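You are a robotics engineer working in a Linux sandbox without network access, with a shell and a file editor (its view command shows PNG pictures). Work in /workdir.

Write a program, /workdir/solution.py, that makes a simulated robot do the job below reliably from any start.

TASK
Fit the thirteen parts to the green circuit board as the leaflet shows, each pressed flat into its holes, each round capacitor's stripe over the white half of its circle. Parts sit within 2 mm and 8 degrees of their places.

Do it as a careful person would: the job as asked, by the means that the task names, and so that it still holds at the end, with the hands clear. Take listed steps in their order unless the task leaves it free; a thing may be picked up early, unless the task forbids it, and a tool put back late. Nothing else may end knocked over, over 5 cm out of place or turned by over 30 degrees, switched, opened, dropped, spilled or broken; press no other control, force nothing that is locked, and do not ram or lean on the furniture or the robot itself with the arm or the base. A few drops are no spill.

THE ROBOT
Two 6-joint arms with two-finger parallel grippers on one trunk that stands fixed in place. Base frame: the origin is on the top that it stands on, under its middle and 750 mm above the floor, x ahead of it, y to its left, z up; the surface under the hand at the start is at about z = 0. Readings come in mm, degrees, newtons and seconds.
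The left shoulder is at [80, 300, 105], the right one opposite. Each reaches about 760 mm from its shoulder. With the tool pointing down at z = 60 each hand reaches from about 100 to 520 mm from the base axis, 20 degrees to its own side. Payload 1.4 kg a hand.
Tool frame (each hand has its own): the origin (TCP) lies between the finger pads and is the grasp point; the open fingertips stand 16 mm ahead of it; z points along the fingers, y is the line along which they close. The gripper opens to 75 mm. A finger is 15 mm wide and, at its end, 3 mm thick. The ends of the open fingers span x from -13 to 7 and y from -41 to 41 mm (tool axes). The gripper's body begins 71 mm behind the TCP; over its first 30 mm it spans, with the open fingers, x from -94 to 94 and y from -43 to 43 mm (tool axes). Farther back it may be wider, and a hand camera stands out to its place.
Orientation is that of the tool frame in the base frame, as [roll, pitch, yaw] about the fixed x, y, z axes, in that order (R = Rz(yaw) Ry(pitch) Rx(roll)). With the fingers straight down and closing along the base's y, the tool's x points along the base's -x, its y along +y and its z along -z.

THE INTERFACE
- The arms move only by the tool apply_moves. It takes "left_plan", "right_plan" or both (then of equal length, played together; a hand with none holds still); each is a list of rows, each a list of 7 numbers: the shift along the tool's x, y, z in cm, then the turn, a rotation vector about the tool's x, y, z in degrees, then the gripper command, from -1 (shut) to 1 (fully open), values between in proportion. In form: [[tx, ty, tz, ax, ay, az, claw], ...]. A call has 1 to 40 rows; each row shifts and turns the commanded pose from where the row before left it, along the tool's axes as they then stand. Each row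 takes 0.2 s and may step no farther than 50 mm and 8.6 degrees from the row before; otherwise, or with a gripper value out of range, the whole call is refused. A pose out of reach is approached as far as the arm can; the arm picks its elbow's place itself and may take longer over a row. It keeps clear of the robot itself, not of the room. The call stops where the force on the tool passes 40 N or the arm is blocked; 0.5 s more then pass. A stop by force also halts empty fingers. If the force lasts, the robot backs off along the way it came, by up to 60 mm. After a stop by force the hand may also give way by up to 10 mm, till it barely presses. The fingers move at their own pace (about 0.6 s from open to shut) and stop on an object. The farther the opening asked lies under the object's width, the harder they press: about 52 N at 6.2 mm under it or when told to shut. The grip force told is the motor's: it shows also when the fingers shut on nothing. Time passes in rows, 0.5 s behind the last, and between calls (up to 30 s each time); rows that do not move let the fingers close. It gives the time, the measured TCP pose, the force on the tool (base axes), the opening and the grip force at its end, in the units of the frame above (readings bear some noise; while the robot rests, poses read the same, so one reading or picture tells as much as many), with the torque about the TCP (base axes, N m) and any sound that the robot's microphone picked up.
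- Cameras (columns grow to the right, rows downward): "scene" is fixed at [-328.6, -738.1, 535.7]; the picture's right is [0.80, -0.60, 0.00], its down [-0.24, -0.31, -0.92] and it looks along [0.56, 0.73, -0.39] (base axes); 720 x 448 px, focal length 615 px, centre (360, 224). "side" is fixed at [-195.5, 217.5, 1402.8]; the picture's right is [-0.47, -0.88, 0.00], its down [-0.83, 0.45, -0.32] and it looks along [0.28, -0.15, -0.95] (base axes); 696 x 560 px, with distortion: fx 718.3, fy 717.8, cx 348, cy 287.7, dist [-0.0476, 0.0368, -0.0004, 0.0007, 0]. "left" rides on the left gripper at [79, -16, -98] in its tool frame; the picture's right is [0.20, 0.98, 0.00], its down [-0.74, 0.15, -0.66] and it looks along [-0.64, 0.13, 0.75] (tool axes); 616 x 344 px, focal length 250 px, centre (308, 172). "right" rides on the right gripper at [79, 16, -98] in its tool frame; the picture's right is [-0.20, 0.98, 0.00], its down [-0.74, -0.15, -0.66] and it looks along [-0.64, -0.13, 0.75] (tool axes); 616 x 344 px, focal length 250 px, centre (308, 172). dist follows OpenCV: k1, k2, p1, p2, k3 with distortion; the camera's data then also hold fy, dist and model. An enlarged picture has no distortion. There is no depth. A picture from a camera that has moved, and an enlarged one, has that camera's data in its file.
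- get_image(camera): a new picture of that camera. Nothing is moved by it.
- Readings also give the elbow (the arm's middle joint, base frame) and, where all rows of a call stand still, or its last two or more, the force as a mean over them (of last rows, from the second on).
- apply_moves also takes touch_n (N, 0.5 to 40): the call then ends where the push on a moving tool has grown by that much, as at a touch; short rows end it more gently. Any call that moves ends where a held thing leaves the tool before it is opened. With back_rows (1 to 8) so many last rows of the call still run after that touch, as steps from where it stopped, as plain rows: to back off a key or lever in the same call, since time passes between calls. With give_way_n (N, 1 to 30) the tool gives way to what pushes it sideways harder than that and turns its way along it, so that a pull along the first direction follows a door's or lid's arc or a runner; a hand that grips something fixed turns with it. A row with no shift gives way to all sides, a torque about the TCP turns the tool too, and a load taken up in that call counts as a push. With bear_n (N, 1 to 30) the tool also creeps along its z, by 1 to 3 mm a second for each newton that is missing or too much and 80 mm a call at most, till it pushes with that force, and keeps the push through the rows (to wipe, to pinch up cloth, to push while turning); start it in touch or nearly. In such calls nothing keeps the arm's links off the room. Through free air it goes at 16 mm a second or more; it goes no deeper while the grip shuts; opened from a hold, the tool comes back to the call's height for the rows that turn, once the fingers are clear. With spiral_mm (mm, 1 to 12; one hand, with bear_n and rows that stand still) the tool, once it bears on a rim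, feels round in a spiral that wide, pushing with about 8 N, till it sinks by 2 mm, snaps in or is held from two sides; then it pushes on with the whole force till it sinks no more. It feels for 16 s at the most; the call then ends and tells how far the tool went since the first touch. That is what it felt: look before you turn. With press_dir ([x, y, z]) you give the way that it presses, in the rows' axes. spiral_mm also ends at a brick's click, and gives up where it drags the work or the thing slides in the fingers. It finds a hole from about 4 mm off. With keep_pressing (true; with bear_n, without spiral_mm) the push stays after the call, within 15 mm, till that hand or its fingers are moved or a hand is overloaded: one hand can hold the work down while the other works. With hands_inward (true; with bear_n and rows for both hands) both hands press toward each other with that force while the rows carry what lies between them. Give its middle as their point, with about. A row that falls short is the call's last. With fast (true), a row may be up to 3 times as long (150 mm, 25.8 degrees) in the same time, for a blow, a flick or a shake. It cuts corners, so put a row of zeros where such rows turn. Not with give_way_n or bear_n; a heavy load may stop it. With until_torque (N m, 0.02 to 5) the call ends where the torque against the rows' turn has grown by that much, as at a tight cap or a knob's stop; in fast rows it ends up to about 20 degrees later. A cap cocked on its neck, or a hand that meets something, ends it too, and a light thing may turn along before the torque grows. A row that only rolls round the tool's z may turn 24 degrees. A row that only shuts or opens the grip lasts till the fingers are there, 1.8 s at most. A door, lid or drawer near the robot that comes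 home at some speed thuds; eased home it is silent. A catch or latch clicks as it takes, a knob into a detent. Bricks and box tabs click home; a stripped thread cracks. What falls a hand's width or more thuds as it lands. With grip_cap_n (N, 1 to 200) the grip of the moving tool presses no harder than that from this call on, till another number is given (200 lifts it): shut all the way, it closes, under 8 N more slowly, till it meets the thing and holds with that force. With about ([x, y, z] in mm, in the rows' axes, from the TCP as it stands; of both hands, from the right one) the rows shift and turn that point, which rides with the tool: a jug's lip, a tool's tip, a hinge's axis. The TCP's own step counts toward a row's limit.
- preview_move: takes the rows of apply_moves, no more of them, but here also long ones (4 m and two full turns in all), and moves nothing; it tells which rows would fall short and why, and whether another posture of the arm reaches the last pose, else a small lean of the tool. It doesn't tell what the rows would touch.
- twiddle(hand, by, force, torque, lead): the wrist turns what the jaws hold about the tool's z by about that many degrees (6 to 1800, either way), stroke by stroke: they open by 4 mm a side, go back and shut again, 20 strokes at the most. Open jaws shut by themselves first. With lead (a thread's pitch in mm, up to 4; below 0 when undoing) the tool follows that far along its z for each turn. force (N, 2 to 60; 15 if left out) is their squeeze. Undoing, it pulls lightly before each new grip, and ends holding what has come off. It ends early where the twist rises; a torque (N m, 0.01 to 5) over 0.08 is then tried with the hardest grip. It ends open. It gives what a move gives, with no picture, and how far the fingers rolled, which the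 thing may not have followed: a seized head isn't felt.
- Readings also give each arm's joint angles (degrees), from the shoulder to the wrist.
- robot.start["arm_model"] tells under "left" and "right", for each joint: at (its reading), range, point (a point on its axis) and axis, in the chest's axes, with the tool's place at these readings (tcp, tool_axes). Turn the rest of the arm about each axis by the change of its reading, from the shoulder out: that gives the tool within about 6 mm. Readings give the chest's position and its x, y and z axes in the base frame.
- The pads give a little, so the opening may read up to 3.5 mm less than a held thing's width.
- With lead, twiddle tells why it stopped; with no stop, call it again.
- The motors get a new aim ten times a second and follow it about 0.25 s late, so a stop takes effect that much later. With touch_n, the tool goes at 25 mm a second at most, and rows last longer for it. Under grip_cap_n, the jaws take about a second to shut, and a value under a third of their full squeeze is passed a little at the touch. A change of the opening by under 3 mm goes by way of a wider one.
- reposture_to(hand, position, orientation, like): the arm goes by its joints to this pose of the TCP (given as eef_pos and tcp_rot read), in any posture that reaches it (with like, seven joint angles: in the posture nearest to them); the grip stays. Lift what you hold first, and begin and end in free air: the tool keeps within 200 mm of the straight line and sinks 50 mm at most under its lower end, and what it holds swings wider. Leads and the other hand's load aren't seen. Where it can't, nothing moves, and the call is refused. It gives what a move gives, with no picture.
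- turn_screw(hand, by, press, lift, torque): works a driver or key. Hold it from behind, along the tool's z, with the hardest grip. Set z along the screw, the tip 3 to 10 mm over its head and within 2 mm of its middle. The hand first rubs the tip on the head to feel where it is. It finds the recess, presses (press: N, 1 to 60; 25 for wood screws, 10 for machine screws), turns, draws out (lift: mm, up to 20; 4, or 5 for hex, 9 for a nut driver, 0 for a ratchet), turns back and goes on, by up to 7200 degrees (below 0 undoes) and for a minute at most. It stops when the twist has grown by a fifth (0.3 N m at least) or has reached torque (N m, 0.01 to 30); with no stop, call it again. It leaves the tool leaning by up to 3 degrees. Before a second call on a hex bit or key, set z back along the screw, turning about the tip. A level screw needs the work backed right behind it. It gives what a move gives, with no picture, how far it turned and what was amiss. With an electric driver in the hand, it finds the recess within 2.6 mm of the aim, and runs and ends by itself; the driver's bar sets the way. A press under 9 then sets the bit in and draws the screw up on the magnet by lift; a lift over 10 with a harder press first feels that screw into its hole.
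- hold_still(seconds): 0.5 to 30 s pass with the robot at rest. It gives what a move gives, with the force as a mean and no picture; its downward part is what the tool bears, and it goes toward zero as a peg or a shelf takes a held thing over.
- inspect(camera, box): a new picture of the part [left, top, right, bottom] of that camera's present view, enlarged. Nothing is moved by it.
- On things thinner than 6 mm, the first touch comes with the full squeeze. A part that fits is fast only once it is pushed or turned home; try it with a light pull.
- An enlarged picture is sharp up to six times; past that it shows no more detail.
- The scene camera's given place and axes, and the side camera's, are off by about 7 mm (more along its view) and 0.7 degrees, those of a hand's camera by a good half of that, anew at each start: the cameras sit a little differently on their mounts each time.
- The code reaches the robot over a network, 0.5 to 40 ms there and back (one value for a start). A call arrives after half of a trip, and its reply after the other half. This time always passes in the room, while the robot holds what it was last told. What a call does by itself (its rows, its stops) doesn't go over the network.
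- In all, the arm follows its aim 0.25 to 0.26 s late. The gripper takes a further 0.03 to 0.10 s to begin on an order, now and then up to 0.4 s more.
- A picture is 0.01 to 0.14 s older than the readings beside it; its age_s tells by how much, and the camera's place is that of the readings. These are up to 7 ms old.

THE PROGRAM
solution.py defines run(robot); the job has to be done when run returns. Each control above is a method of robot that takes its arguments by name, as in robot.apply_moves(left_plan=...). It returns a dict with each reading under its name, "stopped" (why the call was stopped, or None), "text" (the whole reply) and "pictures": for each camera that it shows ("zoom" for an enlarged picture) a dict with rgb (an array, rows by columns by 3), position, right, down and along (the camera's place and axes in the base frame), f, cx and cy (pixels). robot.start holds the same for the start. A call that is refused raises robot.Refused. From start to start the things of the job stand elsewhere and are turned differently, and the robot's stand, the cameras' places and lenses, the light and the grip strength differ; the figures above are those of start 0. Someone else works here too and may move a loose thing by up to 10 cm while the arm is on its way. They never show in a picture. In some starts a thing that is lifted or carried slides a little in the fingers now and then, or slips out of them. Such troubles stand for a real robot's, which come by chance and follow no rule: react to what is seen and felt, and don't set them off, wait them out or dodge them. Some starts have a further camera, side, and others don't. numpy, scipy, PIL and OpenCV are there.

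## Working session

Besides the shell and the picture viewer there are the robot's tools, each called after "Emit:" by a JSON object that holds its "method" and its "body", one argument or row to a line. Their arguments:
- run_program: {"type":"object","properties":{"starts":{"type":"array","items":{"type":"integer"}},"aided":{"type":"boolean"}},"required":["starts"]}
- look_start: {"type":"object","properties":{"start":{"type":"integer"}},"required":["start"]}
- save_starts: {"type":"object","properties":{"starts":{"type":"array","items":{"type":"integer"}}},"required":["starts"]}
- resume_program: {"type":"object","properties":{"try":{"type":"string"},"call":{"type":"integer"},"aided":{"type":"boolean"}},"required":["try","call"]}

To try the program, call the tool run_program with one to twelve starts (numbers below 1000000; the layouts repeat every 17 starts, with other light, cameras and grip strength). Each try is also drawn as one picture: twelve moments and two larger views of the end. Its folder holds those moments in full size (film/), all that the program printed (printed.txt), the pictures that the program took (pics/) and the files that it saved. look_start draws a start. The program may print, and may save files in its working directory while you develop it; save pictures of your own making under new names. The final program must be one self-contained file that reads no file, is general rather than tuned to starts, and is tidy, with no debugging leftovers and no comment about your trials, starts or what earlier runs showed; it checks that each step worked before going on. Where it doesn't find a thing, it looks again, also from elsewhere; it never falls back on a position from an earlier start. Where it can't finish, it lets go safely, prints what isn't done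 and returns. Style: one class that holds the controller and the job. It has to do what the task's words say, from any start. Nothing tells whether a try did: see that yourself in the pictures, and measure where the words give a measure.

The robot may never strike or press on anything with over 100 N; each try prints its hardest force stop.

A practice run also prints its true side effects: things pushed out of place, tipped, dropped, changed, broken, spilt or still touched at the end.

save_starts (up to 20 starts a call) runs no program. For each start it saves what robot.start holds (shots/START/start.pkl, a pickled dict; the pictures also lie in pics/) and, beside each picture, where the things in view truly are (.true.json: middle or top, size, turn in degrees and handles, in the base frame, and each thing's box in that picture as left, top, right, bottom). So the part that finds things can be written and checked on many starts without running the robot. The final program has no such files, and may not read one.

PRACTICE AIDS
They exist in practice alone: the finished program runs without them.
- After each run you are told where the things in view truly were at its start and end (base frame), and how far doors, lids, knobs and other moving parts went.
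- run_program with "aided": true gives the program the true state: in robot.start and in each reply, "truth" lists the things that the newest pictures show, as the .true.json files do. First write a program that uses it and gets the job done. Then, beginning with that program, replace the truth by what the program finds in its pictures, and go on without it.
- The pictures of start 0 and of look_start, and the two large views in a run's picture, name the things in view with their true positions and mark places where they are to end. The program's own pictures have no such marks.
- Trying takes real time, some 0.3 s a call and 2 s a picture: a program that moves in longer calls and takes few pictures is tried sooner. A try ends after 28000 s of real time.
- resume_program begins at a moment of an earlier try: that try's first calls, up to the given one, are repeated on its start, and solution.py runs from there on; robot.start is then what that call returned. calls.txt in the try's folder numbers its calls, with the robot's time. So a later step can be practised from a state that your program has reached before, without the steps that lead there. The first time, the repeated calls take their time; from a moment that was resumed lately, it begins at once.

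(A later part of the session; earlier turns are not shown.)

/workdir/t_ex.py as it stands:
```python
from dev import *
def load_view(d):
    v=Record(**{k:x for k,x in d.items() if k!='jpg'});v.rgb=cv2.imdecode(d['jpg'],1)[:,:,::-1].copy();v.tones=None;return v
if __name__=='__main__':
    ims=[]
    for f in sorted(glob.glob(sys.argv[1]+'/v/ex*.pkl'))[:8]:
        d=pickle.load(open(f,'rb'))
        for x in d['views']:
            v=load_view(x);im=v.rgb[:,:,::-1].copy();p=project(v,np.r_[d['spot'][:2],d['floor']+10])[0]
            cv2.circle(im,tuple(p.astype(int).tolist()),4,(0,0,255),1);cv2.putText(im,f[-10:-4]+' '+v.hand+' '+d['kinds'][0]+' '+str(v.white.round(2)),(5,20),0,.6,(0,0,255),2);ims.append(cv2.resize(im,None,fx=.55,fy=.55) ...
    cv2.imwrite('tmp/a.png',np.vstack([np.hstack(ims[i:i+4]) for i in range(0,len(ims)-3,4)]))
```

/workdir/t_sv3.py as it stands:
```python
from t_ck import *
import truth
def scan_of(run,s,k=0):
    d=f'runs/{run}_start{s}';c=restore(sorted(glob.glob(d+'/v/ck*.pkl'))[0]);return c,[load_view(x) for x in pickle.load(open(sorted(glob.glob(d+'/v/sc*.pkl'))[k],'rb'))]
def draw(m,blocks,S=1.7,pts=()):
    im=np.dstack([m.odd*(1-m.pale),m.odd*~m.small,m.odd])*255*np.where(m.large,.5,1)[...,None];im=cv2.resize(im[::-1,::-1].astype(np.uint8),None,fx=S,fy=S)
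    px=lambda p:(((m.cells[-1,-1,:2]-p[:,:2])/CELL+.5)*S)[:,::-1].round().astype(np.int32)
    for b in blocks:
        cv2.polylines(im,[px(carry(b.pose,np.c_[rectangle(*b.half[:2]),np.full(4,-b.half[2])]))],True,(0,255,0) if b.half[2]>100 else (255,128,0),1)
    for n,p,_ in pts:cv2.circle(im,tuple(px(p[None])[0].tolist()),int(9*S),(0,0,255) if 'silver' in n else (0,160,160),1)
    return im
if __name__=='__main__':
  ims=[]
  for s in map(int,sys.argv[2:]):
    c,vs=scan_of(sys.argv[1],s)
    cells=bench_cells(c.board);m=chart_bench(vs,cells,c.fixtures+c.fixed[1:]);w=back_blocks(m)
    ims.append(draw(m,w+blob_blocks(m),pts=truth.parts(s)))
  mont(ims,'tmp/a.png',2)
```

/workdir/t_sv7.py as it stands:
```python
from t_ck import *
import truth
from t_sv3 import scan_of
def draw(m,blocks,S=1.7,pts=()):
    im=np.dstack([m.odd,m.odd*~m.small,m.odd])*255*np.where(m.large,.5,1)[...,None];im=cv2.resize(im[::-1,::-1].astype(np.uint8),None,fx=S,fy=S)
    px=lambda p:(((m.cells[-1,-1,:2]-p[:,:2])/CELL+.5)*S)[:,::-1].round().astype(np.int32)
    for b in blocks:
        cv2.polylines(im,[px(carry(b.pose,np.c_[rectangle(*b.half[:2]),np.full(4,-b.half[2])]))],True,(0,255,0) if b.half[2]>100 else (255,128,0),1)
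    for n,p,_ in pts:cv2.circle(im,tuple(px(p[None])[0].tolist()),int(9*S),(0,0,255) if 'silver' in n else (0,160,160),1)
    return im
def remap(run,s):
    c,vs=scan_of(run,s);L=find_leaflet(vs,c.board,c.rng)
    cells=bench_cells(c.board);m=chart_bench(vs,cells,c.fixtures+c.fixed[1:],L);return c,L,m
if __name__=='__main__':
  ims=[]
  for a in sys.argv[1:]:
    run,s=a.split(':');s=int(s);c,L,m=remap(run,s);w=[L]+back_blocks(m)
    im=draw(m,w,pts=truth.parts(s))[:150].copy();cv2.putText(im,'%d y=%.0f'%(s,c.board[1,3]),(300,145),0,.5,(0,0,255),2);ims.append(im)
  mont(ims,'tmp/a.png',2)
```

```bash
cd /workdir && cat src/j_bench.py src/g_space.py x_dev.py; cat opt.json; cat build.py
```

```text
# ---------------------------------------------------------------- a map of the bench

CELL = 3.0
LEAFLET_HALF, LEAFLET_LEAN = 210.0, 28.0


def floor_heights(fixtures, spots):
    """The height of what lies under some spots."""
    return np.max([2 * b.half[2] * covered(b, spots) for b in fixtures], axis=0)


def fixture_blocks(board):
    """The two foam plates beside the board, its holder, and the four tabs that fix that to the bench."""
    base = board @ shift(0, 0, -board[2, 3])
    plates = [block(base @ shift(u, 0, 0), 83, 94, (0, 14)) for u in (-245, 245)]
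    tabs = [block(base @ shift(u, v, 0), 13, 7, (0, 2.5)) for u, v in rectangle(109, 70)]
    return plates + [block(base, 123.5, 63.5, (0, board[2, 3]))] + tabs


def find_leaflet(views, board, rng):
    """A block over the leaflet, a card that leans back behind the board: where its blank rim stands out best in some views."""
    rim = np.array([(0, y, 0, 0, 0, 1) for y in np.linspace(-200, 200, 21)]
                   + [(0, side * LEAFLET_HALF, z, 0, -side, 0) for side in (-1, 1) for z in np.linspace(10, 160, 11)])
    whites = [np.log(cv2.blur(view.rgb.min(-1), (3, 3)) + np.float32(8)) for view in views]
    place = np.array([board[0, 3] + 125, board[1, 3], 0])
    for spread, inset, count in (((28, 90, 7), 6.0, 6000), ((6, 9, 1.5), 4.0, 600), ((2, 3, 0.5), 2.5, 300)):
        places = place + rng.uniform(-1, 1, (count, 3)) * spread
        frames = pose(axis_rot(2, places[:, 2]) @ axis_rot(1, LEAFLET_LEAN), places * (1, 1, 0))
        sides, contrast = [carry(frames, rim[:, :3] + way * inset * rim[:, 3:]) for way in (1, -1)], np.zeros(count)
        for view, white in zip(views, whites):
            (inner, depth), (outer, _) = (project(view, points) for points in sides)
            shown = in_picture(view, inner) & in_picture(view, outer) & (depth > 60) & (depth < 550)
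            contrast += (np.clip(sample(white, inner) - sample(white, outer), -0.25, 0.25) * shown).sum(1)
        place, frame = places[np.argmax(contrast)], frames[np.argmax(contrast)]
    margin = 3 + 40 * ramp(contrast.max(), 20, 8)
    return block(frame, (-margin, 300), LEAFLET_HALF + margin, (0, 302))


def bench_cells(board):
    """The middles of the map's cells: rows along x, columns along y."""
    x, y = np.meshgrid(np.arange(-45, 560, CELL), board[1, 3] + np.arange(-600, 600, CELL), indexing="ij")
    return np.dstack([x, y, 0 * x])


def covered(b, points, margin=0.0):
    """Which points lie over or under a block that stands upright."""
    return (np.abs((points - b.pose[:3, 3]) @ b.pose[:3, :2]) < b.half[:2] + margin).all(-1)


def block_screen(b, shrink=0.0):
    half = b.half - shrink
    points = lathe([(half[0], -half[2]), (half[0], half[2])], sides=10) if b.round else corners(*half)
    return b.pose, bundle([faces_of(points)])


def sight_weights(view, cells, screens):
    """The pixels at which a view shows the cells, and how much it counts for each."""
    pixels, depth = project(view, cells)
    rays = cells - view.camera[:3, 3]
    weight = ramp(-unit(rays)[..., 2], 0.35, 0.85) * ramp(np.linalg.norm(rays, axis=-1), 800, 350)
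    shown = in_picture(view, pixels, 3) & (depth > 40) & (weight > 0)
    shown[shown] = unscreened(view, cells[shown], 3.0)
    shown[shown] = unscreened(Record(camera=view.camera, balls=view.balls[:0], screens=screens), cells[shown])
    return pixels, weight * shown


def chart_bench(views, cells, fixtures, leaflet):
    """For each cell: how surely something lies on the bench or the plate there, and whether that is a large or a small thing."""
    on_plate = covered(fixtures[0], cells) | covered(fixtures[1], cells)
    points = cells + UP * (3 + 14 * on_plate[..., None])
    screens = [block_screen(b) for b in fixtures + [leaflet]]
    odd, total = np.zeros((2, *on_plate.shape))
    for view in views:
        pixels, weight = sight_weights(view, points, screens)
        slopes = np.sqrt(sum((cv2.Sobel(tones(view), cv2.CV_32F, *d, scale=0.125) ** 2).sum(-1) for d in ((1, 0), (0, 1))))
        rough, shade = sample(cv2.blur(slopes, (3, 3)), pixels), sample(tones(view), pixels)
        light, tint = shade[..., 0], shade[..., 1:] / shade[..., :1]
        for floor in (on_plate, ~on_plate):
            usual = floor & (weight > 0) & (cells[..., 0] < 380) & (rough < 0.02)
            if usual.sum() > 150:
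                change, level = tint - np.median(tint[usual], axis=0), light / np.median(light[usual])
                pale = ramp(level, 1.05, 1.15) * ramp(change[..., 1], 0.015, 0.035)
                signs = ramp(np.linalg.norm(change, axis=-1), 0.04, 0.08), ramp(rough / light, 0.02, 0.04), ramp(level, 0.72, 0.6)
                odd += weight * floor * np.maximum.reduce([*signs, pale])
                total += weight * floor
    open_air = gaps(as_balls(points)[:, :, None], [leaflet]) > 2
    odd = cv2.GaussianBlur(open_air * (odd + 0.02) / (total + 0.02), (0, 0), 0.7)
    seen = total > 0.03
    core = (cv2.blur(ramp(odd, 0.4, 0.7) * (seen | (cells[..., 0] > 385)), (21, 21)) > 0.96).astype(np.uint8)
    large, fringe = (cv2.dilate(core, np.ones((size, size))) > 0 for size in (21, 25))
    _, patches, sizes, _ = cv2.connectedComponentsWithStats((odd <= 0.5).astype(np.uint8), connectivity=4)
    solid = (odd > 0.5) | (sizes[patches, cv2.CC_STAT_AREA] < 170)
    return Record(cells=cells, odd=odd, large=large, fringe=fringe, small=solid & seen & ~fringe)


def wall_blocks(x, y, depth=110.0):
    """Low things that stand on the bench from x on, and a card that leans back at some depth behind their front."""
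    return [block(shift(x, 0, 0), (0, 300), y, (0, 106)), block(shift(x + depth, 0, 0) @ turn(0, 18, 0), (0, 300), y, (0, 300))]


def back_blocks(chart):
    """Blocks over the large things at the back of the bench, with the ragged bits that hang on to them."""
    x, y = chart.cells[:, 0, 0], chart.cells[0, :, 1]
    ragged = (blob_depths(chart) > 2) & ((x > 410) & (x < 520))[:, None]
    _, patches = cv2.connectedComponents(cv2.dilate((ragged | chart.fringe).astype(np.uint8), np.ones((5, 5))))
    ragged &= np.isin(patches, patches[chart.large]) & (cv2.dilate(chart.large.astype(np.uint8), np.ones((51, 61))) > 0)
    front = np.argmax((chart.large | ragged | (x > 540)[:, None]) & (x > 360)[:, None], axis=0)
    blocks, first = [], 0
    for k in range(1, len(y) + 1):
        if k == len(y) or np.ptp(front[first:k + 1]) > 2 + (k - first < 10) * 12:
            ends = y[first] - (CELL if first else 1000), y[k - 1] + (CELL if k < len(y) else 1000)
            blocks += wall_blocks(x[front[first:k].min()] + CELL, ends)
            first = k
    return blocks


def blob_depths(chart):
    """How deep each cell lies inside a small thing."""
    return CELL * (cv2.distanceTransform(chart.small.astype(np.uint8), cv2.DIST_L2, 5) - 0.5)


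def blob_blocks(chart):
    """Blocks over the small things on a chart."""
    blocks = []
    cores = (blob_depths(chart) > 8) & (chart.cells[..., 0] < 510)
    for outline in cv2.findContours(cores.astype(np.uint8), cv2.RETR_EXTERNAL, cv2.CHAIN_APPROX_SIMPLE)[0]:
        middle, sides, angle = cv2.minAreaRect(outline[:, 0, ::-1])
        frame = shift(chart.cells[0, 0] + CELL * np.r_[middle, 0]) @ turn(0, 0, angle)
        blocks.append(block(frame, *(CELL * np.array(sides) / 2 + 7), (0, 30)))
    return blocks


def footprint(kind, P, cells, margin):
    """Which cells lie under a part, or within a margin of that."""
    outline = (carry(P, np.r_[kind.body, kind.tips])[:, :2] - cells[0, 0, :2]) / CELL
    mask = np.zeros(cells.shape[:2], np.uint8)
    cv2.fillConvexPoly(mask, cv2.convexHull(np.round(outline[:, ::-1]).astype(np.int32)), 1)
    return cv2.dilate(mask, np.ones((3, 3)), iterations=round(margin / CELL)) > 0


# ---------------------------------------------------------------- room for the arms

def block(frame, x, y, z, is_round=False):
    """An obstacle: a box, or a cylinder along z, over spans in a frame."""
    points = corners(x, y, z)
    return Record(pose=frame @ shift(points.mean(0)), half=np.ptp(points, axis=0) / 2, round=is_round)


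def gaps(balls, blocks, horizon=40.0):
    """The least distance of each set of balls (..., n, 4) from the blocks, up to a horizon."""
    flat = balls.reshape(-1, 4).astype(np.float32)
    least = np.full(len(flat), horizon, np.float32)
    for b in blocks:
        centre, reach = b.pose[:3, 3].astype(np.float32), (np.abs(b.pose[:3, :3]) @ b.half + horizon).astype(np.float32)
        k = np.flatnonzero(np.abs(flat[:, 2] - centre[2]) - flat[:, 3] < reach[2])
        for axis in (1, 0):
            k = k[np.abs(flat[k, axis] - centre[axis]) - flat[k, 3] < reach[axis]]
        local = np.abs((flat[k, :3] - centre) @ b.pose[:3, :3].astype(np.float32))
        if b.round:
            local[:, 0], local[:, 1] = np.hypot(local[:, 0], local[:, 1]), -1e3
        out = local - b.half
        outside = np.linalg.norm(np.maximum(out, 0), axis=1) + np.minimum(out.max(1), 0)
        least[k] = np.minimum(least[k], outside - flat[k, 3])
    return least.reshape(balls.shape[:-1]).min(-1)


def as_balls(points):
    return np.concatenate([points, np.zeros_like(points[..., :1])], -1)


def place_balls(T, balls):
    centres = carry(T, balls[:, :3])
    return np.concatenate([centres, np.broadcast_to(balls[:, 3:], centres.shape[:-1] + (1,))], -1)


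def ball_gaps(one, two):
    """The least distance between two sets of balls."""
    a, b = one.astype(np.float32), two.astype(np.float32)
    apart = a[..., :3] @ np.swapaxes(-2 * b[..., :3], -1, -2)
    apart += (a[..., :3] ** 2).sum(-1)[..., :, None]
    apart += (b[..., :3] ** 2).sum(-1)[..., None, :]
    np.sqrt(np.abs(apart, out=apart), out=apart)
    apart -= b[..., None, :, 3]
    return (apart.min(-1) - a[..., 3]).min(-1)


@lru_cache(maxsize=None)
def finger_skin(width):
    """Points all over the fingers, densest at their tips, as balls without size."""
    rows = []
    for z in (16, 13, 10, 6.5, 3, -1, -6, -12, -18, -24, -31, -38, -45, -52):
        low, high, inner, outer = (np.interp(-z, -FINGER[:, 0], FINGER[:, k]) for k in range(1, 5))
        for x in np.linspace(low, high, int((high - low) / (4 + 0.2 * (16 - z))) + 2):
            rows += [(x, side * (width / 2 + y), z, 0.0) for side in (-1, 1) for y in (inner, outer)]
    return np.array(rows)


def finger_balls(width):
    """A few balls that cover the fingers."""
    cover = ((0, 1, 11, 8), (-7, 2, 0, 14), (-6, 5, -18, 15), (-26, 5, -20, 14), (-8, 10, -44, 19), (-38, 10, -44, 21), (-74, 12, -58, 21))
    return np.array([(x, side * (width / 2 + y), z, r) for side in (-1, 1) for x, y, z, r in cover])


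@lru_cache(maxsize=None)
def hand_balls(hand):
    """Balls that cover the gripper's body, its camera and the wrist, in the tool frame."""
    camera = camera_mount(hand)[:3, 3] + (6, 0, -5)
    balls = [(x, y, -80, 20) for x in (-76, -44, -11) for y in (-26, 0, 26)]
    balls += [(-44, 0, z, r) for z, r in ((-105, 36), (-135, 36), (-166, 44))] + [(*camera, 22)]
    return np.array(balls + [(*(camera + t * ((-44, 0, -135) - camera)), 15) for t in (0.22, 0.42, 0.62)], float)


UPPER_BALLS = ((0.35, 46), (0.6, 44), (0.8, 48))
FORE_BALLS = ((0, 0, 58), (32, 34, 58), (72, 58, 56), (125, 60, 46), (170, 60, 44), (210, 60, 42), (245, 60, 46))
WRIST_BALLS = ((-38, 22, 46), (0, 62, 42))
LINKS = len(UPPER_BALLS + FORE_BALLS + WRIST_BALLS)


def arm_balls(hand, foot, q, tool_balls):
    """Balls that cover an arm, first its links and then its hand, at joint angles."""
    T, points, axes = chain(hand, q)
    shoulder, elbow, pitch, wrist = (points[..., k, :] for k in (1, 2, 3, 4))
    fore = axis_rot(2, -SIDE[hand] * q[..., 0]) @ axis_rot(1, q[..., 1] + q[..., 2] - 90)
    links = [(shoulder + t * (elbow - shoulder), r) for t, r in UPPER_BALLS]
    links += [(elbow + along * fore[..., 0] + up * fore[..., 2], r) for along, up, r in FORE_BALLS]
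    links += [(wrist + along * unit(wrist - pitch) + up * SIDE[hand] * axes[..., 4, :], r) for along, up, r in WRIST_BALLS]
    centres = carry(foot, np.stack([centre for centre, _ in links], -2))
    radii = np.broadcast_to([[r] for _, r in links], centres.shape[:-1] + (1,))
    return np.concatenate([np.concatenate([centres, radii], -1), place_balls(foot @ T, tool_balls)], -2)


def stand_blocks():
    """The bench, the trunk and the arms' feet."""
    blocks = [block(np.eye(4), 2000, 2000, (-200, 0)), block(np.eye(4), 54, 54, (0, 55), True),
              block(shift(7, 0, 80) @ turn(0, -26, 0), 35, 35, (-40, 700), True)]
    for hand in HANDS:
        foot = shift(BASE_X, SIDE[hand] * BASE_Y, 0)
        blocks += [block(foot, 44, 104, (0, 5)), block(foot, 48, 48, (0, 140), True)]
    return blocks


def rod_gaps(balls, rods):
    """The least distance of each set of balls from some rods, each given by its two ends and its radius."""
    least = np.inf
    for rod in np.array(rods, float):
        off, along = balls[..., :3] - rod[:3], rod[3:6] - rod[:3]
        off -= np.clip(off @ along / (along @ along), 0, 1)[..., None] * along
        least = np.minimum(least, (np.linalg.norm(off, axis=-1) - balls[..., 3]).min(-1) - rod[6])
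    return least


# The left hand, and the feet and the trunk, as the robot's own guard reckons with them.
GUARD_FINGER = ((8, 40, 11, -1), (-9, 38, 7, 4), (-31, 43, -21, 7), (-2, 43, -27, 10), (-60, 48, -56, 14), (-84, 53, -60, 10),
                (2, 58, -57, 4), (-29, 45, -62, 18))
GUARD_HAND = np.r_[GUARD_FINGER, np.multiply(GUARD_FINGER, (1, -1, 1, 1)),
                   [(86, -20, -111, 13), (30, -3, -113, 9), (-74, 0, -92, 28), (-45, 0, -125, 29), (-41, 0, -185, 31)]]
GUARD_STAND = ((82, 215, 45, 82, 385, 45, 22), (38, 214, 45, 38, 386, 45, 22), (60, 204, 45, 60, 396, 45, 22),
               (60, 300, 65, 60, 300, 92, 49), (15, 10, 33, -48, 30, 38, 40), (-1, 0, 80, -41, 0, 85, 36), (-9, 0, 118, -94, 0, 352, 23))


def guard_gap(q):
    """How far a hand is, at these joint commands, from where the robot's guard stops it."""
    T = forward("left", q)
    turret = pose(axis_rot(2, -q[..., 0]), (BASE_X, BASE_Y, SHOULDER_Z))
    upper = turret @ pose(axis_rot(1, q[..., 1]), (SHOULDER_X, 0, 0))
    balls = place_balls(T, GUARD_HAND)
    balls[..., 1] = np.abs(balls[..., 1])
    return np.minimum.reduce([rod_gaps(balls, GUARD_STAND), rod_gaps(place_balls(inv(turret) @ T, GUARD_HAND), [(16, 0, -6, 16, 0, -7, 54)]),
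                              rod_gaps(place_balls(inv(upper) @ T, GUARD_HAND), [(1, 0, 33, -46, 0, 204, 49)])])


def joint_path(hand, corners_q, pace=1.0):
    """Joint angles along straight joint moves, in steps that fit a row."""
    path = []
    for a, b in zip(corners_q, corners_q[1:]):
        T = forward(hand, np.linspace(a, b, 13))
        strides = np.maximum(distance(T[:-1], T[1:]) / 42, angle_between(T[:-1], T[1:]) / 7.5)
        path.append(np.linspace(a, b, int(12 * strides.max() / pace) + 2)[1:])
    return np.concatenate(path)
import time, pickle, traceback, os, json, copy
np.set_printoptions(precision=2,suppress=True,linewidth=220)
TN={'black mains inlet':'inlet','yellow film capacitor':'film capacitor','blue varistor':'varistor','mains choke':'choke','large black capacitor':'large capacitor','yellow transformer':'transformer','green terminal block':'terminal','copper rod coil':'coil','small green capacitor':'small capacitor','silver heat sink':'silver heat sink','black heat sink':'black heat sink'}
OPT=json.load(open('/workdir/opt.json')) if os.path.exists('/workdir/opt.json') else {}
OPT.update(OPT.get(os.getcwd().split('start')[-1],{}))
LOG=open('log.txt','w');os.makedirs('v',exist_ok=True)
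MOVES=open('moves.pkl','wb')
def say(*a): print(*a,file=LOG,flush=True)
class Skip(Exception):pass
class Counter:
    def __init__(s,robot,n=0): s._r=robot;s.n=n;s.start=robot.start;s.Refused=robot.Refused
    def __getattr__(s,name):
        f=getattr(s._r,name)
        def g(**k):
            s.n+=1;r=f(**k)
            if r.get('stopped'):say('  !! call',s.n,name,'stopped:',r['stopped'],'|',r['text'][:260].replace('\n',' ; '))
            elif name in('apply_moves','reposture_to'):
                odd=[l for l in r['text'].split('\n') if l and 'allow a turn' not in l and 'so far' not in l and not l.startswith(('time_s','left_','right_','chest'))]
                if odd:say('  ?? call',s.n,odd)
                pass
            elif name=='preview_move' and 'every row' not in r['text']:say('  ?? preview',s.n,r['text'][:170].replace('\n',' ; '),'of',len(list(k.values())[0]))
            for key in r:
                if 'sound' in key or 'heard' in key:
                    if r[key]:say('  !! call',s.n,key,r[key])
            return r
        return g
def slim(v):
    d={k:x for k,x in vars(v).items() if k not in('tones','rgb','screens')};d['jpg']=cv2.imencode('.jpg',v.rgb[:,:,::-1],[1,96])[1];d['screens']=list(v.screens);return d
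_seating=seating
def seating(kind,seat,P,eye,unsure):
    r=_seating(kind,seat,P,eye,unsure);E=inv(seat)@P
    say('     seat: off',(carry(E,kind.tips)-kind.tips).mean(0),'turn',rotvec(E),'unsure',unsure,'HOME' if r.home else 'deep' if r.deep else 'entered' if r.entered else 'out');return r
_settle_roll=settle_roll
def settle_roll(kind,fit,views,maps):
    r=_settle_roll(kind,fit,views,maps);pickle.dump(dict(views=[slim(v) for v in views],kind=kind.name,first=fit.pose,slides=fit.slides,fit=r and r.pose),open('v/ro%04d.pkl'%views[-1].n,'wb'))
    if r:say('     roll #%d'%views[-1].n,rotvec(inv(fit.pose)@r.pose),'sup %.2f col %.2f'%(r.support,r.colour),'slides',r.slides.ravel())
    return r
_follow_part=follow_part
def follow_part(kind,view,P,cov,search):
    f=_follow_part(kind,view,P,cov,search);d=slim(view);d.update(kind=kind.name,guess=P,cov=cov,search=search,fit=f and f.pose);pickle.dump(d,open('v/%04d.pkl'%view.n,'wb'))
    if f:
        m=[kind.model.middle];ch=np.r_[(carry(f.pose,m)-carry(P,m))[0]@view.tool[:3,:3],rotvec(f.pose@inv(P))@view.tool[:3,:3]]
        say('     #%d fit'%view.n,ch,'sup %.2f col %.2f len %.0f swell %.1f'%(f.support,f.colour,f.length,f.swell))
    else:say('     #%d no fit'%view.n)
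    return f
_pin_roll=pin_roll
def pin_roll(kind,view,P):
    r=_pin_roll(kind,view,P);say('     pin roll #%d'%view.n,'eye',unit(carry(inv(P),[view.camera[:3,3]])[0]),'%.1f w %.2f'%r);pickle.dump(dict(view=slim(view),kind=kind.name,P=P),open('v/pr%04d.pkl'%view.n,'wb'));return r
class Dev(BoardFitter):
    troubles=0;t0=0
    def look(s,*a,**k):
        v=super().look(*a,**k);v.n=s.robot.n;return v
    def follow(s,h,commands):
        q0=s.aimed_joints(h)
        try:super().follow(h,commands)
        finally:
            t=s.joints(h)-s.aimed_joints(h);pickle.dump(dict(n=s.robot.n,hand=h,q0=q0,commands=np.array(commands),q=s.joints(h),other=s.joints(OTHER[h]),text=s.reply['text'],width=s.opening(h),other_width=s.opening(OTHER[h])),MOVES);MOVES.flush()
            if np.abs(t).max()>2.5:say('  trail call',s.robot.n,h,t,'q',s.joints(h))
    def report(s,t): s.troubles+=1;say('  TROUBLE',type(t).__name__,t,'@',[f.name for f in traceback.extract_tb(t.__traceback__)][2:])
    def stamp(s,*a): say('[%d %.0fs cpu %.0f]'%(s.robot.n,s.reply['time_s'],time.process_time()),*a)
    def save(s):
        d={k:v for k,v in vars(s).items() if k not in('robot','kinds','print_model','rimmed_model','stances','parts','held','reply','last')}
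        d['parts']=[{**vars(p),'kind':p.kind.name} for p in s.parts];d['held']={h:next((i for i,p in enumerate(s.parts) if p is s.held[h]),None) for h in HANDS}
        d['reply']={k:v for k,v in s.reply.items() if k!='pictures'};d['n']=s.robot.n;d['start_pictures']=s.robot.start['pictures'] if 'left' in s.robot.start.get('pictures',{}) else None
        pickle.dump(d,open('v/ck%04d.pkl'%s.robot.n,'wb'))
    def fit_step(s,name,slot):
        if name not in OPT.get('only',[name]):return False
        s.stamp('=========',name);s.troubles=0;s.t0=s.reply['time_s']
        if s.reply['time_s']>OPT.get('limit',1e9):raise SystemExit('time')
        try:r=super().fit_step(name,slot)
        except Skip:r=False
        except Exception:say(traceback.format_exc());raise SystemExit('bug')
        s.stamp('done' if r else 'FAILED',name);return r
    def advance(s,part):
        if s.troubles>=OPT.get('troubles',99) or s.reply['time_s']-s.t0>OPT.get('step_limit',1e9):raise Skip()
        s.save();return super().advance(part)
    def plan_pick(s,part,P):
        r=super().plan_pick(part,P)
        if r:say('   plan',r.hand,'cost %.1f'%r.cost,'at',carry(P,[part.kind.centre])[0].round(),'up',P[2,:3],'tip',carry(r.grasp,[[TIP_MIDDLE,0,TIP]])[0].round(1),'lean %.0f open %.0f'%(np.degrees(np.arccos(-(P@r.grasp)[2,2])),r.opening))
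        return r
    def pick(s,part,plan): s.stamp('pick');return super().pick(part,plan)
    def take(s,part):
        if OPT.get('drag') and not getattr(s,'dragged',None)==s.t0:
            s.dragged=s.t0;p=s.plan_drag(part)
            if p:return s.drag(part,p)
        return super().take(part)
    def bring(s,h,part):
        if OPT.get('put') and not getattr(s,'putted',None)==s.t0:
            s.putted=s.t0;return s.put_down(h,part)
        return super().bring(h,part)
    def drag(s,part,p):
        s.stamp('drag',p.hand,'cost %.1f'%p.cost,'from',carry(part.pose,[part.kind.centre])[0].round(),'step',p.step.round(),'lean %.0f'%np.degrees(np.arccos(-p.start[2,2])));super().drag(part,p);say('    dragged to',carry(part.pose,[part.kind.centre])[0].round())
    def present(s,h,part):
        s.stamp('present',h);g=part.grip;super().present(h,part);say('    PRESENTED turn',rotvec(inv(g)@part.grip))
    def hand_over(s,h,part,plan): s.stamp('hand_over',h,'cost %.1f'%plan.cost,'taken tip',carry(plan.taken,[[TIP_MIDDLE,0,TIP]])[0].round(1),'z',plan.taken[:3,2]);return super().hand_over(h,part,plan)
    def insert(s,h,part): s.stamp('insert',h,'tip',carry(inv(part.grip),[[TIP_MIDDLE,0,TIP]])[0].round(1),'z',part.grip[2,:3]);return super().insert(h,part)
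    def put_down(s,h,part): s.stamp('put_down',h);return super().put_down(h,part)
    def dock(s,h,hover,T,*a):
        n=s.robot.n;s.docking=T
        try:super().dock(h,hover,T,*a)
        finally:s.docking=None
    docking=None
    def glide(s,h,T,*a):
        super().glide(h,T,*a)
        if s.docking is T:say('       land',untwist(inv(T)@s.tool(h)),'room %.0f'%s.clearance(h,s.true_joints(h)),'F',s.reply[h+'_wrist_force'])
    def grasp(s,h,part,P):
        try:super().grasp(h,part,P)
        finally:say('     grasp opening %.1f of %.1f force %.0f'%(s.opening(h),grasp_width(part.kind,inv(part.grip)),s.reply[h+'_gripper_force']))
    def line_up(s,h,part,site,doubt):
        n=s.robot.n;r=super().line_up(h,part,site,doubt);l=s.landing(h,part,site.seat,s.true_joints(h));say('    line_up calls',s.robot.n-n,'miss %.2f way %.1f'%(l.miss,l.way*l.sink),'bias',site.bias);return r
    def regard_across(s,part,own,former):
        g=part.grip;m=[part.kind.model.middle]
        try:super().regard_across(part,own,former)
        except Trouble as t:say('     across failed',t);raise
        ray=unit(carry(own.tool@g,m)[0]-own.camera[:3,3]);d=(carry(own.tool@part.grip,m)-carry(own.tool@g,m))[0]
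        say('     across depth %.2f side %.2f'%(d@ray,np.linalg.norm(d-ray*(d@ray))),'turn',rotvec(inv(g)@part.grip))
    def lookouts(s,h,part,seat):
        r=super().lookouts(h,part,seat);say('    lookouts',len(r[0]),np.sort(r[2])[::-1][:3]);return r
    def press(s,h,T,point,force):
        super().press(h,T,point,force);say('    press',force,'kin',(s.tool(h)-T)[:3,3],rotvec(s.tool(h)@inv(T)),'F',s.reply[h+'_wrist_force'])
    def tamp(s,part): s.stamp('tamp',part.kind.name);return super().tamp(part)
    def work_loose(s,h,T):
        t=s.reply['time_s'];stuck=distance(s.tool(h),T)<=12
        if stuck:s.stamp('work_loose')
        r=super().work_loose(h,T)
        if stuck:say('    worked loose',r,'in %.0f s'%(s.reply['time_s']-t),'moved',(s.tool(h)-T)[:3,3],'F',s.reply[h+'_wrist_force'])
        return r
    def strain(s,h,q,lead):
        super().strain(h,q,lead)
        if s.reply[h+'_wrist_force'][2]<-10:say('     strain lead',lead,'F',s.reply[h+'_wrist_force'])
    def release(s,h,part,slot):
        if OPT.get('tamp'):part.fast=False
        return super().release(h,part,slot)
    def register(s,view,*a):
        c=view.camera;d=slim(view)
        try:r=super().register(view,*a)
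        except Trouble:
            pickle.dump(dict(view=d,args=a,board=s.board,screens=s.screen(view).screens),open('v/bo%04d.pkl'%view.n,'wb'));raise
        d=untwist(inv(s.board)@view.camera@inv(c)@s.board)
        if np.abs(d).max()>1.0 or r.support<.6:say('     #%d board'%view.n,view.hand,d,'sup %.2f len %.0f dist %.0f'%(r.support,r.length,distance(c,s.board)))
        return r
    def two_views(s,*a,**k):
        s.last=super().two_views(*a,**k);return s.last
    def examine(s,spot,kinds,*a):
        kinds=list(kinds);f=super().examine(spot,kinds,*a);vs=s.last;del s.last
        if vs:pickle.dump(dict(views=[slim(v) for v in vs],spot=spot,floor=floor_heights(s.fixtures,spot),kinds=[k.name for k in kinds],fit=f and (f.kind.name,f.pose,f.slides)),open('v/ex%04d.pkl'%s.robot.n,'wb'))
        s.stamp('examine',np.round(spot),*((f.kind.name,carry(f.pose,[f.kind.model.middle])[0].round(),'up',f.pose[2,:3],'sup %.2f col %.2f score %.0f lead %.1f'%(f.support,f.colour,f.score,f.lead)) if f else ('nothing',len(vs))));return f
    def scan(s,*a):
        vs=super().scan(*a);pickle.dump([slim(v) for v in vs],open('v/sc%04d.pkl'%s.robot.n,'wb'));s.stamp('scanned',len(vs));return vs
    def survey(s,around=None):
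        if s.parts and around is None:
            s.troubles+=1
            if s.troubles>=OPT.get('troubles',99):raise Skip()
        s.stamp('survey',around);s.save();super().survey(around);s.stamp('surveyed, lacking',[k.name for k in s.lacking()],'oddments',len(s.oddments))
    def measure(s,part):
        s.stamp('measure');r=super().measure(part);vs=s.last;del s.last
        pickle.dump(dict(views=[slim(v) for v in vs],kind=part.kind.name,seat=s.board@part.seat,fit=r),open('v/me%04d.pkl'%s.robot.n,'wb'))
        say('   MEASURED',part.kind.name,None if r is None else untwist(r));return r
def run(robot):
    if OPT.get('resume'):
        d=pickle.load(open(OPT['resume'],'rb'));R=Counter(robot,d.pop('n'));R.start={**d['reply'],'pictures':d.pop('start_pictures')};c=Dev(R);vars(c).update(d)
        c.parts=[Record(**{**p,'kind':c.kinds[p['kind']]}) for p in d['parts']];c.held={h:None if i is None else c.parts[i] for h,i in d['held'].items()}
        say('resumed',d['reply']['time_s'],robot.start.get('time_s'))
        for name,u,v in STEPS:
            if not c.is_done(shift(u,v,0)):c.fit_step(name,shift(u,v,0));c.persist(c.empty_hands)
        return
    c=Dev(Counter(robot))
    try:c.work()
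    except BaseException:say(traceback.format_exc())
    import resource;c.stamp('end','rss',resource.getrusage(resource.RUSAGE_SELF).ru_maxrss//1000)
{"troubles":14,"step_limit":1200,"limit":4200,"80":{"tamp":1}}
import glob,sys
s=''.join(open(f).read() for f in sorted(glob.glob('/workdir/src/[a-z]_*.py')))
for f in sys.argv[1:]: s+='\n\n'+open(f).read()
open('/workdir/solution.py','w').write(s);compile(s,'solution.py','exec');print(s.count('\n'),'lines')
```

```bash
cd /workdir && cat t_sn.py; cat t_pl3.py; cat ed.py; cat sh_log.py; cat t_sum.py
```

```text
import re,glob,sys,collections
C=collections.Counter();X=collections.defaultdict(list)
for run in sys.argv[1:]:
  for f in glob.glob(f'runs/{run}_start*/log.txt'):
    s=f.split('start')[1].split('/')[0];cur=None;n=0
    for l in open(f):
        m=re.match(r'\[(\d+) ',l)
        if m:n=m[1]
        if '=========' in l:kind=l.split('= ')[-1].split()[0]
        if cur is not None and (m or 'line_up' in l or 'TROUBLE' in l):
            k=' '.join(cur)+(' |retry' if 'line_up' in l else ' |trouble' if 'TROUBLE' in l else '');C[k]+=1;X[k].append(f'{s}:{kind}@{n}');cur=None
        if 'line_up' in l:cur=[]
        elif cur is not None:
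            if 'heard' in l:cur.append(l.split('heard ')[1].strip())
            m=re.match(r' +press (\d+)',l)
            if m:cur.append(m[1])
            if 'seat: off' in l:cur.append(l.split()[-1])
for k,v in C.most_common():print(v,k,X[k][:4] if v<9 else '')
from t_sv7 import *
import time
def ready(run,s):
    _,L,m=remap(run,s)
    fs=sorted(glob.glob(f'runs/{run}_start{s}/v/ck*.pkl'));c=restore(fs[1])
    for p in c.parts:m.small&=~footprint(p.kind,p.pose,m.cells,6)
    c.leaflet=L;c.walls=[L]+back_blocks(m)
    for h in HANDS:put(c,h,REST)
    if s==82:
        k=c.kinds['varistor'];P=shift(437,59,0)@turn(0,0,-84)@k.rests[np.argmin(np.abs(k.rests[:,2,0]-1))];P[:2,3]+=(437,59)-carry(P,[k.centre])[0][:2];c.take_in(Record(kind=k,quality=1,pose=P));c.oddments=[]
    return c
if __name__=='__main__':
  for a in sys.argv[1:]:
    run,s=a.split(':');s=int(s);c=ready(run,s);print('==',s,s%17,'board',c.board[:3,3],'leaflet y',c.leaflet.pose[1,3].round(),len(c.parts))
    for p in c.parts:
        p.slot=next(shift(u,v,0) for n,u,v in STEPS if n==p.kind.name);t=time.time();r=c.plan_pick(p,p.pose)
        if not r or r.cost>=19:
            d=None if r and r.cost<24 else c.plan_drag(p)
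            print('  ',p.kind.name,carry(p.pose,[p.kind.centre])[0].round(),'uv',carry(inv(c.board)@p.pose,[p.kind.centre])[0].round()[:2],p.pose[2,:3],r and (r.hand,round(float(r.cost),1)),'drag',d and (d.hand,round(float(d.cost),1),d.step.round()),flush=True)
def sub(f,a,b):
    s=open('/workdir/src/'+f).read();assert s.count(a)==1,(f,a,s.count(a));open('/workdir/src/'+f,'w').write(s.replace(a,b))
def swap(f,name,new):
    """replace a whole def (method or function) by name"""
    import re
    s=open('/workdir/src/'+f).read();m=re.search(r'^( *)def '+name+r'\(',s,re.M);assert m,(f,name);ind=m[1]
    e=re.compile(r'\n+(?='+' {0,%d}'%len(ind)+r'[^ \n])').search(s,m.end());end=e.start() if e else len(s.rstrip('\n'))
    open('/workdir/src/'+f,'w').write(s[:m.start()]+new.strip('\n')+s[end:])
import sys,re
run,s,lo,hi=sys.argv[1],sys.argv[2],int(sys.argv[3]),int(sys.argv[4]);n=0
pat=sys.argv[5] if len(sys.argv)>5 else ''
for l in open(f'runs/{run}_start{s}/log.txt'):
    m=re.match(r'\[(\d+) ',l) or re.search(r'(?:#|call )(\d+)',l)
    if m:n=int(m[1])
    if lo<=n<=hi and not l.startswith('  ?? call') and not (pat and re.search(pat,l)):print(re.sub(r'\[ ','[',re.sub(r' +',' ',l.rstrip()))[:210])
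import re,glob,sys,collections
C=collections.Counter()
for f in sorted(glob.glob(f'runs/{sys.argv[1]}_start*/log.txt'),key=lambda f:int(f.split('start')[1].split('/')[0])):
    s=f.split('start')[1].split('/')[0]
    if sys.argv[2:] and s not in sys.argv[2:]:continue
    out=[];cur=None;n=0
    for l in open(f):
        m=re.match(r'\[(\d+) (\d+)s cpu (\d+)\] (.*)',l)
        if m:
            n=m[1];t=m[4]
            if t.startswith('====='):cur=[t[10:].replace(' capacitor','').replace(' heat sink',''),n,'',int(m[2])];out.append(cur)
            elif cur:
                for k,c in(('pick','P'),('hand_over','H'),('present','s'),('insert','I'),('put_down','D'),('drag','G'),('measure','m'),('survey ','V'),('examine','e'),('tamp','T'),('work_loose','W'),('FAILED','!FAIL')):
                    if t.startswith(k):cur[2]+=c
                if t.startswith('end'):end=t+' %ss cpu %s'%(m[2],m[3])
        elif cur:
            if 'line_up' in l:cur[2]+='.'
            elif 'TROUBLE' in l:cur[2]+='!';C[re.sub(r'\b(left|right|terminal|inlet|varistor|coil|choke|transformer|\w+ capacitor|\w+ heat sink) ?','',l.split('@')[0][10:])]+=1
            elif 'stopped' in l:cur[2]+='#'
            elif 'heard' in l:cur[2]+=''.join(c for k,c in(('snap','*'),('pop','^'),('thud','~')) if k in l)
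    norm=lambda x:re.sub(r'^Ve+','',x)
    print(s,end,'|',' '.join(f'{a}@{b}:{norm(c)}' for a,b,c,_ in out if not re.fullmatch(r'(PH?s?I\.{1,2}\*)?m',norm(c))))
for k,v in C.most_common():print(v,k)
```

```bash
cd /workdir && export OMP_NUM_THREADS=1 && sed -i "s/if 'heard' in l:cur.append(l.split('heard ')\[1\].strip())/if '!! call' in l and 'heard ' in l:cur.append(l.split('heard ')[1].strip())/" t_sn.py && python3 t_sn.py 027 029
```

```text
204 snap 5 14 
18 5 deep snap 14 
9 5 out |retry 
4 5 entered snap 14 ['60:film@607', '59:large@1484', '62:coil@736', '175:film@1483']
4 5 HOME 14 out |retry ['181:inlet@576', '181:inlet@576', '181:inlet@576', '181:inlet@576']
3 5 HOME 14 HOME 23 HOME ['60:terminal@399', '57:inlet@471', '176:terminal@446']
3 5 deep 14 HOME 23 HOME ['52:silver@1243', '181:small@3360', '84:varistor@1065']
3  ['56:small@1327', '56:small@1344', '56:silver@1562']
3 5 entered 14 entered |retry ['80:small@3865', '80:small@3865', '181:small@4101']
2 5 entered snap 14 pop ['51:coil@782', '181:small@4280']
2 5 deep 14 out |retry ['181:inlet@576', '181:inlet@576']
1 5 HOME snap 14 ['61:terminal@363']
1 snap 5 |trouble ['57:large@1495']
1 5 |trouble ['56:small@1344']
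1 5 entered 14 entered pop |retry ['80:small@3865']
1 snap 5 pop 14 HOME 23 out |retry ['181:inlet@576']
1 5 HOME pop 14 HOME 23 out |trouble ['181:inlet@576']
1 5 entered 14 entered snap pop |retry ['181:small@4101']
1 5 deep 14 deep 23 out pop |retry ['83:small@3450']
1 5 out |trouble ['177:terminal@472']
```

```bash
cd /workdir && python3 sh_log.py 029 181 570 800 'land|trail|#\d+ fit|#\d+ board' | head -120
```

```text
[576 626s cpu 50] insert left tip [-4.1 -0.4 3.5] z [-0.18 -0.02 -0.98]
 lookouts 70 [0.59 0.59 0.54]
 across depth -1.40 side 0.09 turn [0.43 -1.07 0.07]
 across depth -0.32 side 0.23 turn [1.52 0.04 0.69]
 line_up calls 6 miss 0.46 way 3.7 bias [-0.02 0.01 -0.01 -0.01 -0.1 0.08]
 press 5.0 kin [-0.42 -1.62 0.51] [0.84 0.11 0.67] F [1.6, -2.5, 6.2]
 across depth 0.71 side 0.12 turn [1.03 0.11 0.29]
 seat: off [-0.71 -0.01 0.07] turn [-0.08 3.79 0.06] unsure 0.3 HOME
 press 14.0 kin [0.07 -1.25 -0.06] [1.34 0.02 0.09] F [0.5, -2.0, 14.0]
 across depth -0.21 side 0.21 turn [1.22 0.08 0.24]
 seat: off [-1.63 -0.04 -0.24] turn [-0.11 4.17 -0.24] unsure 0.3 out
 across depth -0.05 side 0.14 turn [0.71 -0.61 0.19]
 across depth -0.17 side 0.12 turn [0.58 -0.63 0.26]
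 line_up calls 6 miss 0.29 way 5.3 bias [0.03 -0.14 0.19 -0.12 0.11 -0.18]
 press 5.0 kin [0.12 -1.48 1.1 ] [1.01 0.37 -0.53] F [1.0, -2.2, 6.9]
 across depth 0.47 side 0.11 turn [1.26 0.09 0.5 ]
 seat: off [-0.85 0.01 0.1 ] turn [0.01 4.58 -0.22] unsure 0.3 deep
 press 14.0 kin [0.18 -0.81 0.51] [1.24 0.11 0.12] F [1.5, -2.7, 14.2]
 across depth -0.00 side 0.21 turn [1.06 -0.03 0.2 ]
 seat: off [-1.52 -0.2 -0.33] turn [-1.06 4.01 -0.45] unsure 0.3 out
 across depth -0.16 side 0.10 turn [0.55 -0.41 0.14]
 across depth 0.12 side 0.28 turn [1.13 0.08 0.23]
 line_up calls 8 miss 0.55 way 4.1 bias [-0.07 -0.09 0.13 -0.1 0.21 -0.03]
 press 5.0 kin [0.22 -0.68 1.36] [-0.21 0.71 -0.28] F [0.6, 0.1, 6.1]
 across depth 0.26 side 0.09 turn [0.98 0.04 0.37]
 seat: off [-0.66 0.16 0.06] turn [-0.17 3.47 -0.14] unsure 0.3 HOME
 press 14.0 kin [0.36 -0.21 0.7 ] [0.69 0.05 0.3 ] F [0.1, -3.2, 15.4]
 across depth -0.13 side 0.13 turn [0.65 -0.02 -0.05]
 seat: off [-1.59 0.14 -0.33] turn [-0.37 4. -0.55] unsure 0.3 out
 across depth -0.08 side 0.13 turn [0.63 -0.45 0.13]
 across depth -0.08 side 0.22 turn [0.73 -0.71 0.23]
 line_up calls 4 miss 0.49 way 5.4 bias [-0.05 0.08 0.16 -0.2 0.19 -0.14]
 press 5.0 kin [0.54 -1.35 0.85] [0.28 0.84 -0.53] F [1.4, -1.2, 6.7]
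 across depth 0.25 side 0.10 turn [1.16 -0.16 0.57]
 seat: off [-0.79 0.04 0.21] turn [-0.39 4.19 -0.1 ] unsure 0.3 deep
 press 14.0 kin [0.12 -0.71 0.57] [1.19 -0.1 0.09] F [0.9, -2.5, 13.7]
 across depth -0.49 side 0.20 turn [1.34 -0.52 0.64]
 seat: off [-1.55 0.05 0.16] turn [-0.01 3.31 -0.08] unsure 0.3 out
 across depth 0.69 side 0.09 turn [0.15 -0.56 0.04]
 across depth -0.05 side 0.06 turn [0.14 -0.08 -0.01]
 line_up calls 12 miss 0.65 way 4.4 bias [0.15 -0.09 0.21 -0.02 0.26 -0.1 ]
 !! call 673 heard snap
 press 5.0 kin [0.35 -1.46 0.71] [1.11 0.19 -0.42] F [1.4, -1.6, 6.2]
 !! call 674 heard pop
 press 14.0 kin [0.33 -1.56 1.12] [0.84 0.14 -0.19] F [-0.6, -2.4, 15.7]
 across depth -0.16 side 0.09 turn [0.91 -0.27 0.47]
 seat: off [-0.66 0.09 0.15] turn [0.06 3.35 0.08] unsure 0.3 HOME
 press 23.0 kin [-0.01 -1.5 1.01] [1.1 -0.52 0.26] F [-0.8, -1.6, 24.3]
 across depth -0.44 side 0.11 turn [0.61 -0.35 0.3 ]
 seat: off [-1.7 0.04 -0.01] turn [0.19 4.05 -0.04] unsure 0.3 out
 across depth 0.59 side 0.07 turn [0.13 -0.48 0. ]
 across depth 0.20 side 0.05 turn [0.23 -0.74 0.25]
 across depth -0.16 side 0.30 turn [1.18 -0.4 0.42]
 line_up calls 16 miss 0.53 way 4.6 bias [-0.06 0.06 0.02 -0.04 0.28 -0.2 ]
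 press 5.0 kin [0.24 -0.63 0.99] [-0.49 -0.01 0.12] F [-0.1, -0.7, 6.5]
 across depth 0.03 side 0.02 turn [0.09 -0.11 0.04]
 seat: off [-0.5 0.07 0.07] turn [0.2 2.4 -0.19] unsure 0.3 HOME
 press 14.0 kin [-0.39 -0.88 0.47] [1.04 -0.43 0.17] F [0.7, -2.6, 15.7]
 across depth -0.50 side 0.09 turn [0.51 -0.14 0.24]
 seat: off [-1.79 0.07 -0.04] turn [0.41 4.65 0.11] unsure 0.3 out
 across depth 0.66 side 0.13 turn [0.26 -0.51 0.03]
 across depth -0.15 side 0.09 turn [0.36 -0.66 0.1 ]
 line_up calls 6 miss 0.52 way 4.8 bias [0.04 -0.09 0.1 -0.01 -0.1 0.08]
 press 5.0 kin [0.16 -1.39 0.03] [0.86 0.15 0.01] F [1.3, -2.5, 5.5]
 across depth 0.04 side 0.04 turn [0.52 -0.13 0.24]
 seat: off [-0.73 0.25 0.06] turn [0.15 3.8 0. ] unsure 0.3 HOME
 press 14.0 kin [-0.24 -0.67 0.04] [1.28 -0.07 0.42] F [-0.5, -1.6, 15.3]
 across depth -0.38 side 0.15 turn [0.98 -0.46 0.44]
 seat: off [-1.64 0.21 -0.01] turn [0.06 3.99 0.14] unsure 0.3 out
 across depth 0.49 side 0.08 turn [0.26 -0.53 0.01]
 across depth 0.18 side 0.01 turn [-0.06 -0.03 -0.05]
 line_up calls 12 miss 0.36 way 4.4 bias [-0.09 0.17 -0.04 -0.03 0.13 -0.06]
 press 5.0 kin [0.02 -0.9 0.16] [0.87 0.19 -0.13] F [1.1, -2.7, 7.0]
 across depth -0.08 side 0.11 turn [0.45 0.03 -0.07]
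 seat: off [-0.44 0.14 -0.09] turn [0.34 2.08 -0.36] unsure 0.3 HOME
 !! call 748 heard pop
 press 14.0 kin [-0.16 -0.86 0.54] [0.93 -0.15 0.17] F [0.7, -2.9, 14.2]
 across depth 0.01 side 0.09 turn [0.36 -0.07 0.02]
 seat: off [-0.25 0.15 -0.08] turn [0.18 0.97 -0.24] unsure 0.3 HOME
 press 23.0 kin [-0.52 -1.52 0.72] [0.6 -0.3 -0.2] F [0.2, -1.7, 24.5]
 across depth -0.58 side 0.08 turn [0.35 -0.16 0.09]
 seat: off [-1.77 0.17 -0.13] turn [0.41 4.5 -0.11] unsure 0.3 out
 TROUBLE Trouble the inlet did not go into its holes @ ['advance', 'bring', 'bring', 'insert', 'insert']
[756 790s cpu 63] present left
 PRESENTED turn [179.17 0.28 7.01]
[765 807s cpu 64] put_down left
[779 831s cpu 65] examine [139. -22. 8.] inlet [135. -19. 8.] up [0.33 0. 0.94] sup 0.61 col 0.81 score 209 lead 19.5
 plan right cost 2.5 at [135. -19. 10.] up [0.33 0. 0.94] tip [-1.3 0. 5.3] lean 11 open 38
[779 831s cpu 65] pick
 grasp opening 23.0 of 24.0 force 50
[789 850s cpu 65] insert right tip [-1.6 -0.2 6. ] z [-0.5 0. -0.86]
 lookouts 4 [0.86 0.77 0.76]
 across depth -1.12 side 0.21 turn [-0.23 0.61 1.32]
```

```bash
cd /workdir && cat truth.py | head -40; ls shots; cat t_sv7.py; cat t_ck.py
```

```text
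import json,glob,numpy as np
TN={'black mains inlet':'inlet','yellow film capacitor':'film capacitor','blue varistor':'varistor','mains choke':'choke','large black capacitor':'large capacitor','yellow transformer':'transformer','green terminal block':'terminal','copper rod coil':'coil','small green capacitor':'small capacitor','silver heat sink':'silver heat sink','black heat sink':'black heat sink'}
def things(s):
    L=s%17;L={6:23,10:27}.get(L,L);out={}
    for f in glob.glob(f'/workdir/shots/{L}/pics/*.true.json'):
        for t in json.load(open(f))['things']:
            if 'centre' in t:out[(t['name'],tuple(np.round(np.array(t['centre'])/8)))]=t
    return list(out.values())
def parts(s):return [(TN[t['name']],np.array(t['centre']),t.get('tilt')) for t in things(s) if t['name'] in TN]
if __name__=='__main__':
    for s in range(17):
        p=parts(s);l=[t for t in things(s) if t['name']=='leaflet'];print(s,len(p),[(t['centre'],t['size'],t['yaw'],t.get('tilt')) for t in l])
0
1
11
12
13
14
15
16
2
23
27
3
4
5
7
8
9
from t_ck import *
import truth
from t_sv3 import scan_of
def draw(m,blocks,S=1.7,pts=()):
    im=np.dstack([m.odd,m.odd*~m.small,m.odd])*255*np.where(m.large,.5,1)[...,None];im=cv2.resize(im[::-1,::-1].astype(np.uint8),None,fx=S,fy=S)
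    px=lambda p:(((m.cells[-1,-1,:2]-p[:,:2])/CELL+.5)*S)[:,::-1].round().astype(np.int32)
    for b in blocks:
        cv2.polylines(im,[px(carry(b.pose,np.c_[rectangle(*b.half[:2]),np.full(4,-b.half[2])]))],True,(0,255,0) if b.half[2]>100 else (255,128,0),1)
    for n,p,_ in pts:cv2.circle(im,tuple(px(p[None])[0].tolist()),int(9*S),(0,0,255) if 'silver' in n else (0,160,160),1)
    return im
def remap(run,s):
    c,vs=scan_of(run,s);L=find_leaflet(vs,c.board,c.rng)
    cells=bench_cells(c.board);m=chart_bench(vs,cells,c.fixtures+c.fixed[1:],L);return c,L,m
if __name__=='__main__':
  ims=[]
  for a in sys.argv[1:]:
    run,s=a.split(':');s=int(s);c,L,m=remap(run,s);w=[L]+back_blocks(m)
    im=draw(m,w,pts=truth.parts(s))[:150].copy();cv2.putText(im,'%d y=%.0f'%(s,c.board[1,3]),(300,145),0,.5,(0,0,255),2);ims.append(im)
  mont(ims,'tmp/a.png',2)
from dev import *
from t_ex import load_view
def restore(f):
    d=pickle.load(open(f,'rb'));c=fake();d.pop('n');d.pop('start_pictures');vars(c).update(d)
    c.parts=[Record(**{**p,'kind':c.kinds[p['kind']]}) for p in d['parts']];c.held={h:None if i is None else c.parts[i] for h,i in d['held'].items()};c.fixed=stand_blocks();c.fixtures=fixture_blocks(c.board);return c
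if __name__=='__main__':
  import time
  for s in map(int,sys.argv[2:]):
    fs=sorted(glob.glob(f'runs/{sys.argv[1]}_start{s}/v/ck*.pkl'))
    if len(fs)<2:continue
    c=restore(fs[1]);print('==',s,'board',c.board[:3,3])
    for h in HANDS:put(c,h,REST)
    for p in c.parts:
        p.slot=next(shift(u,v,0) for n,u,v in STEPS if n==p.kind.name);t=time.time();r=c.plan_pick(p,p.pose)
        if not r or r.cost>9:print('  ',p.kind.name,carry(p.pose,[p.kind.centre])[0].round(),'board uv',carry(inv(c.board)@p.pose,[p.kind.centre])[0].round(),p.pose[2,:3],r and (r.hand,round(r.cost,1)))
```

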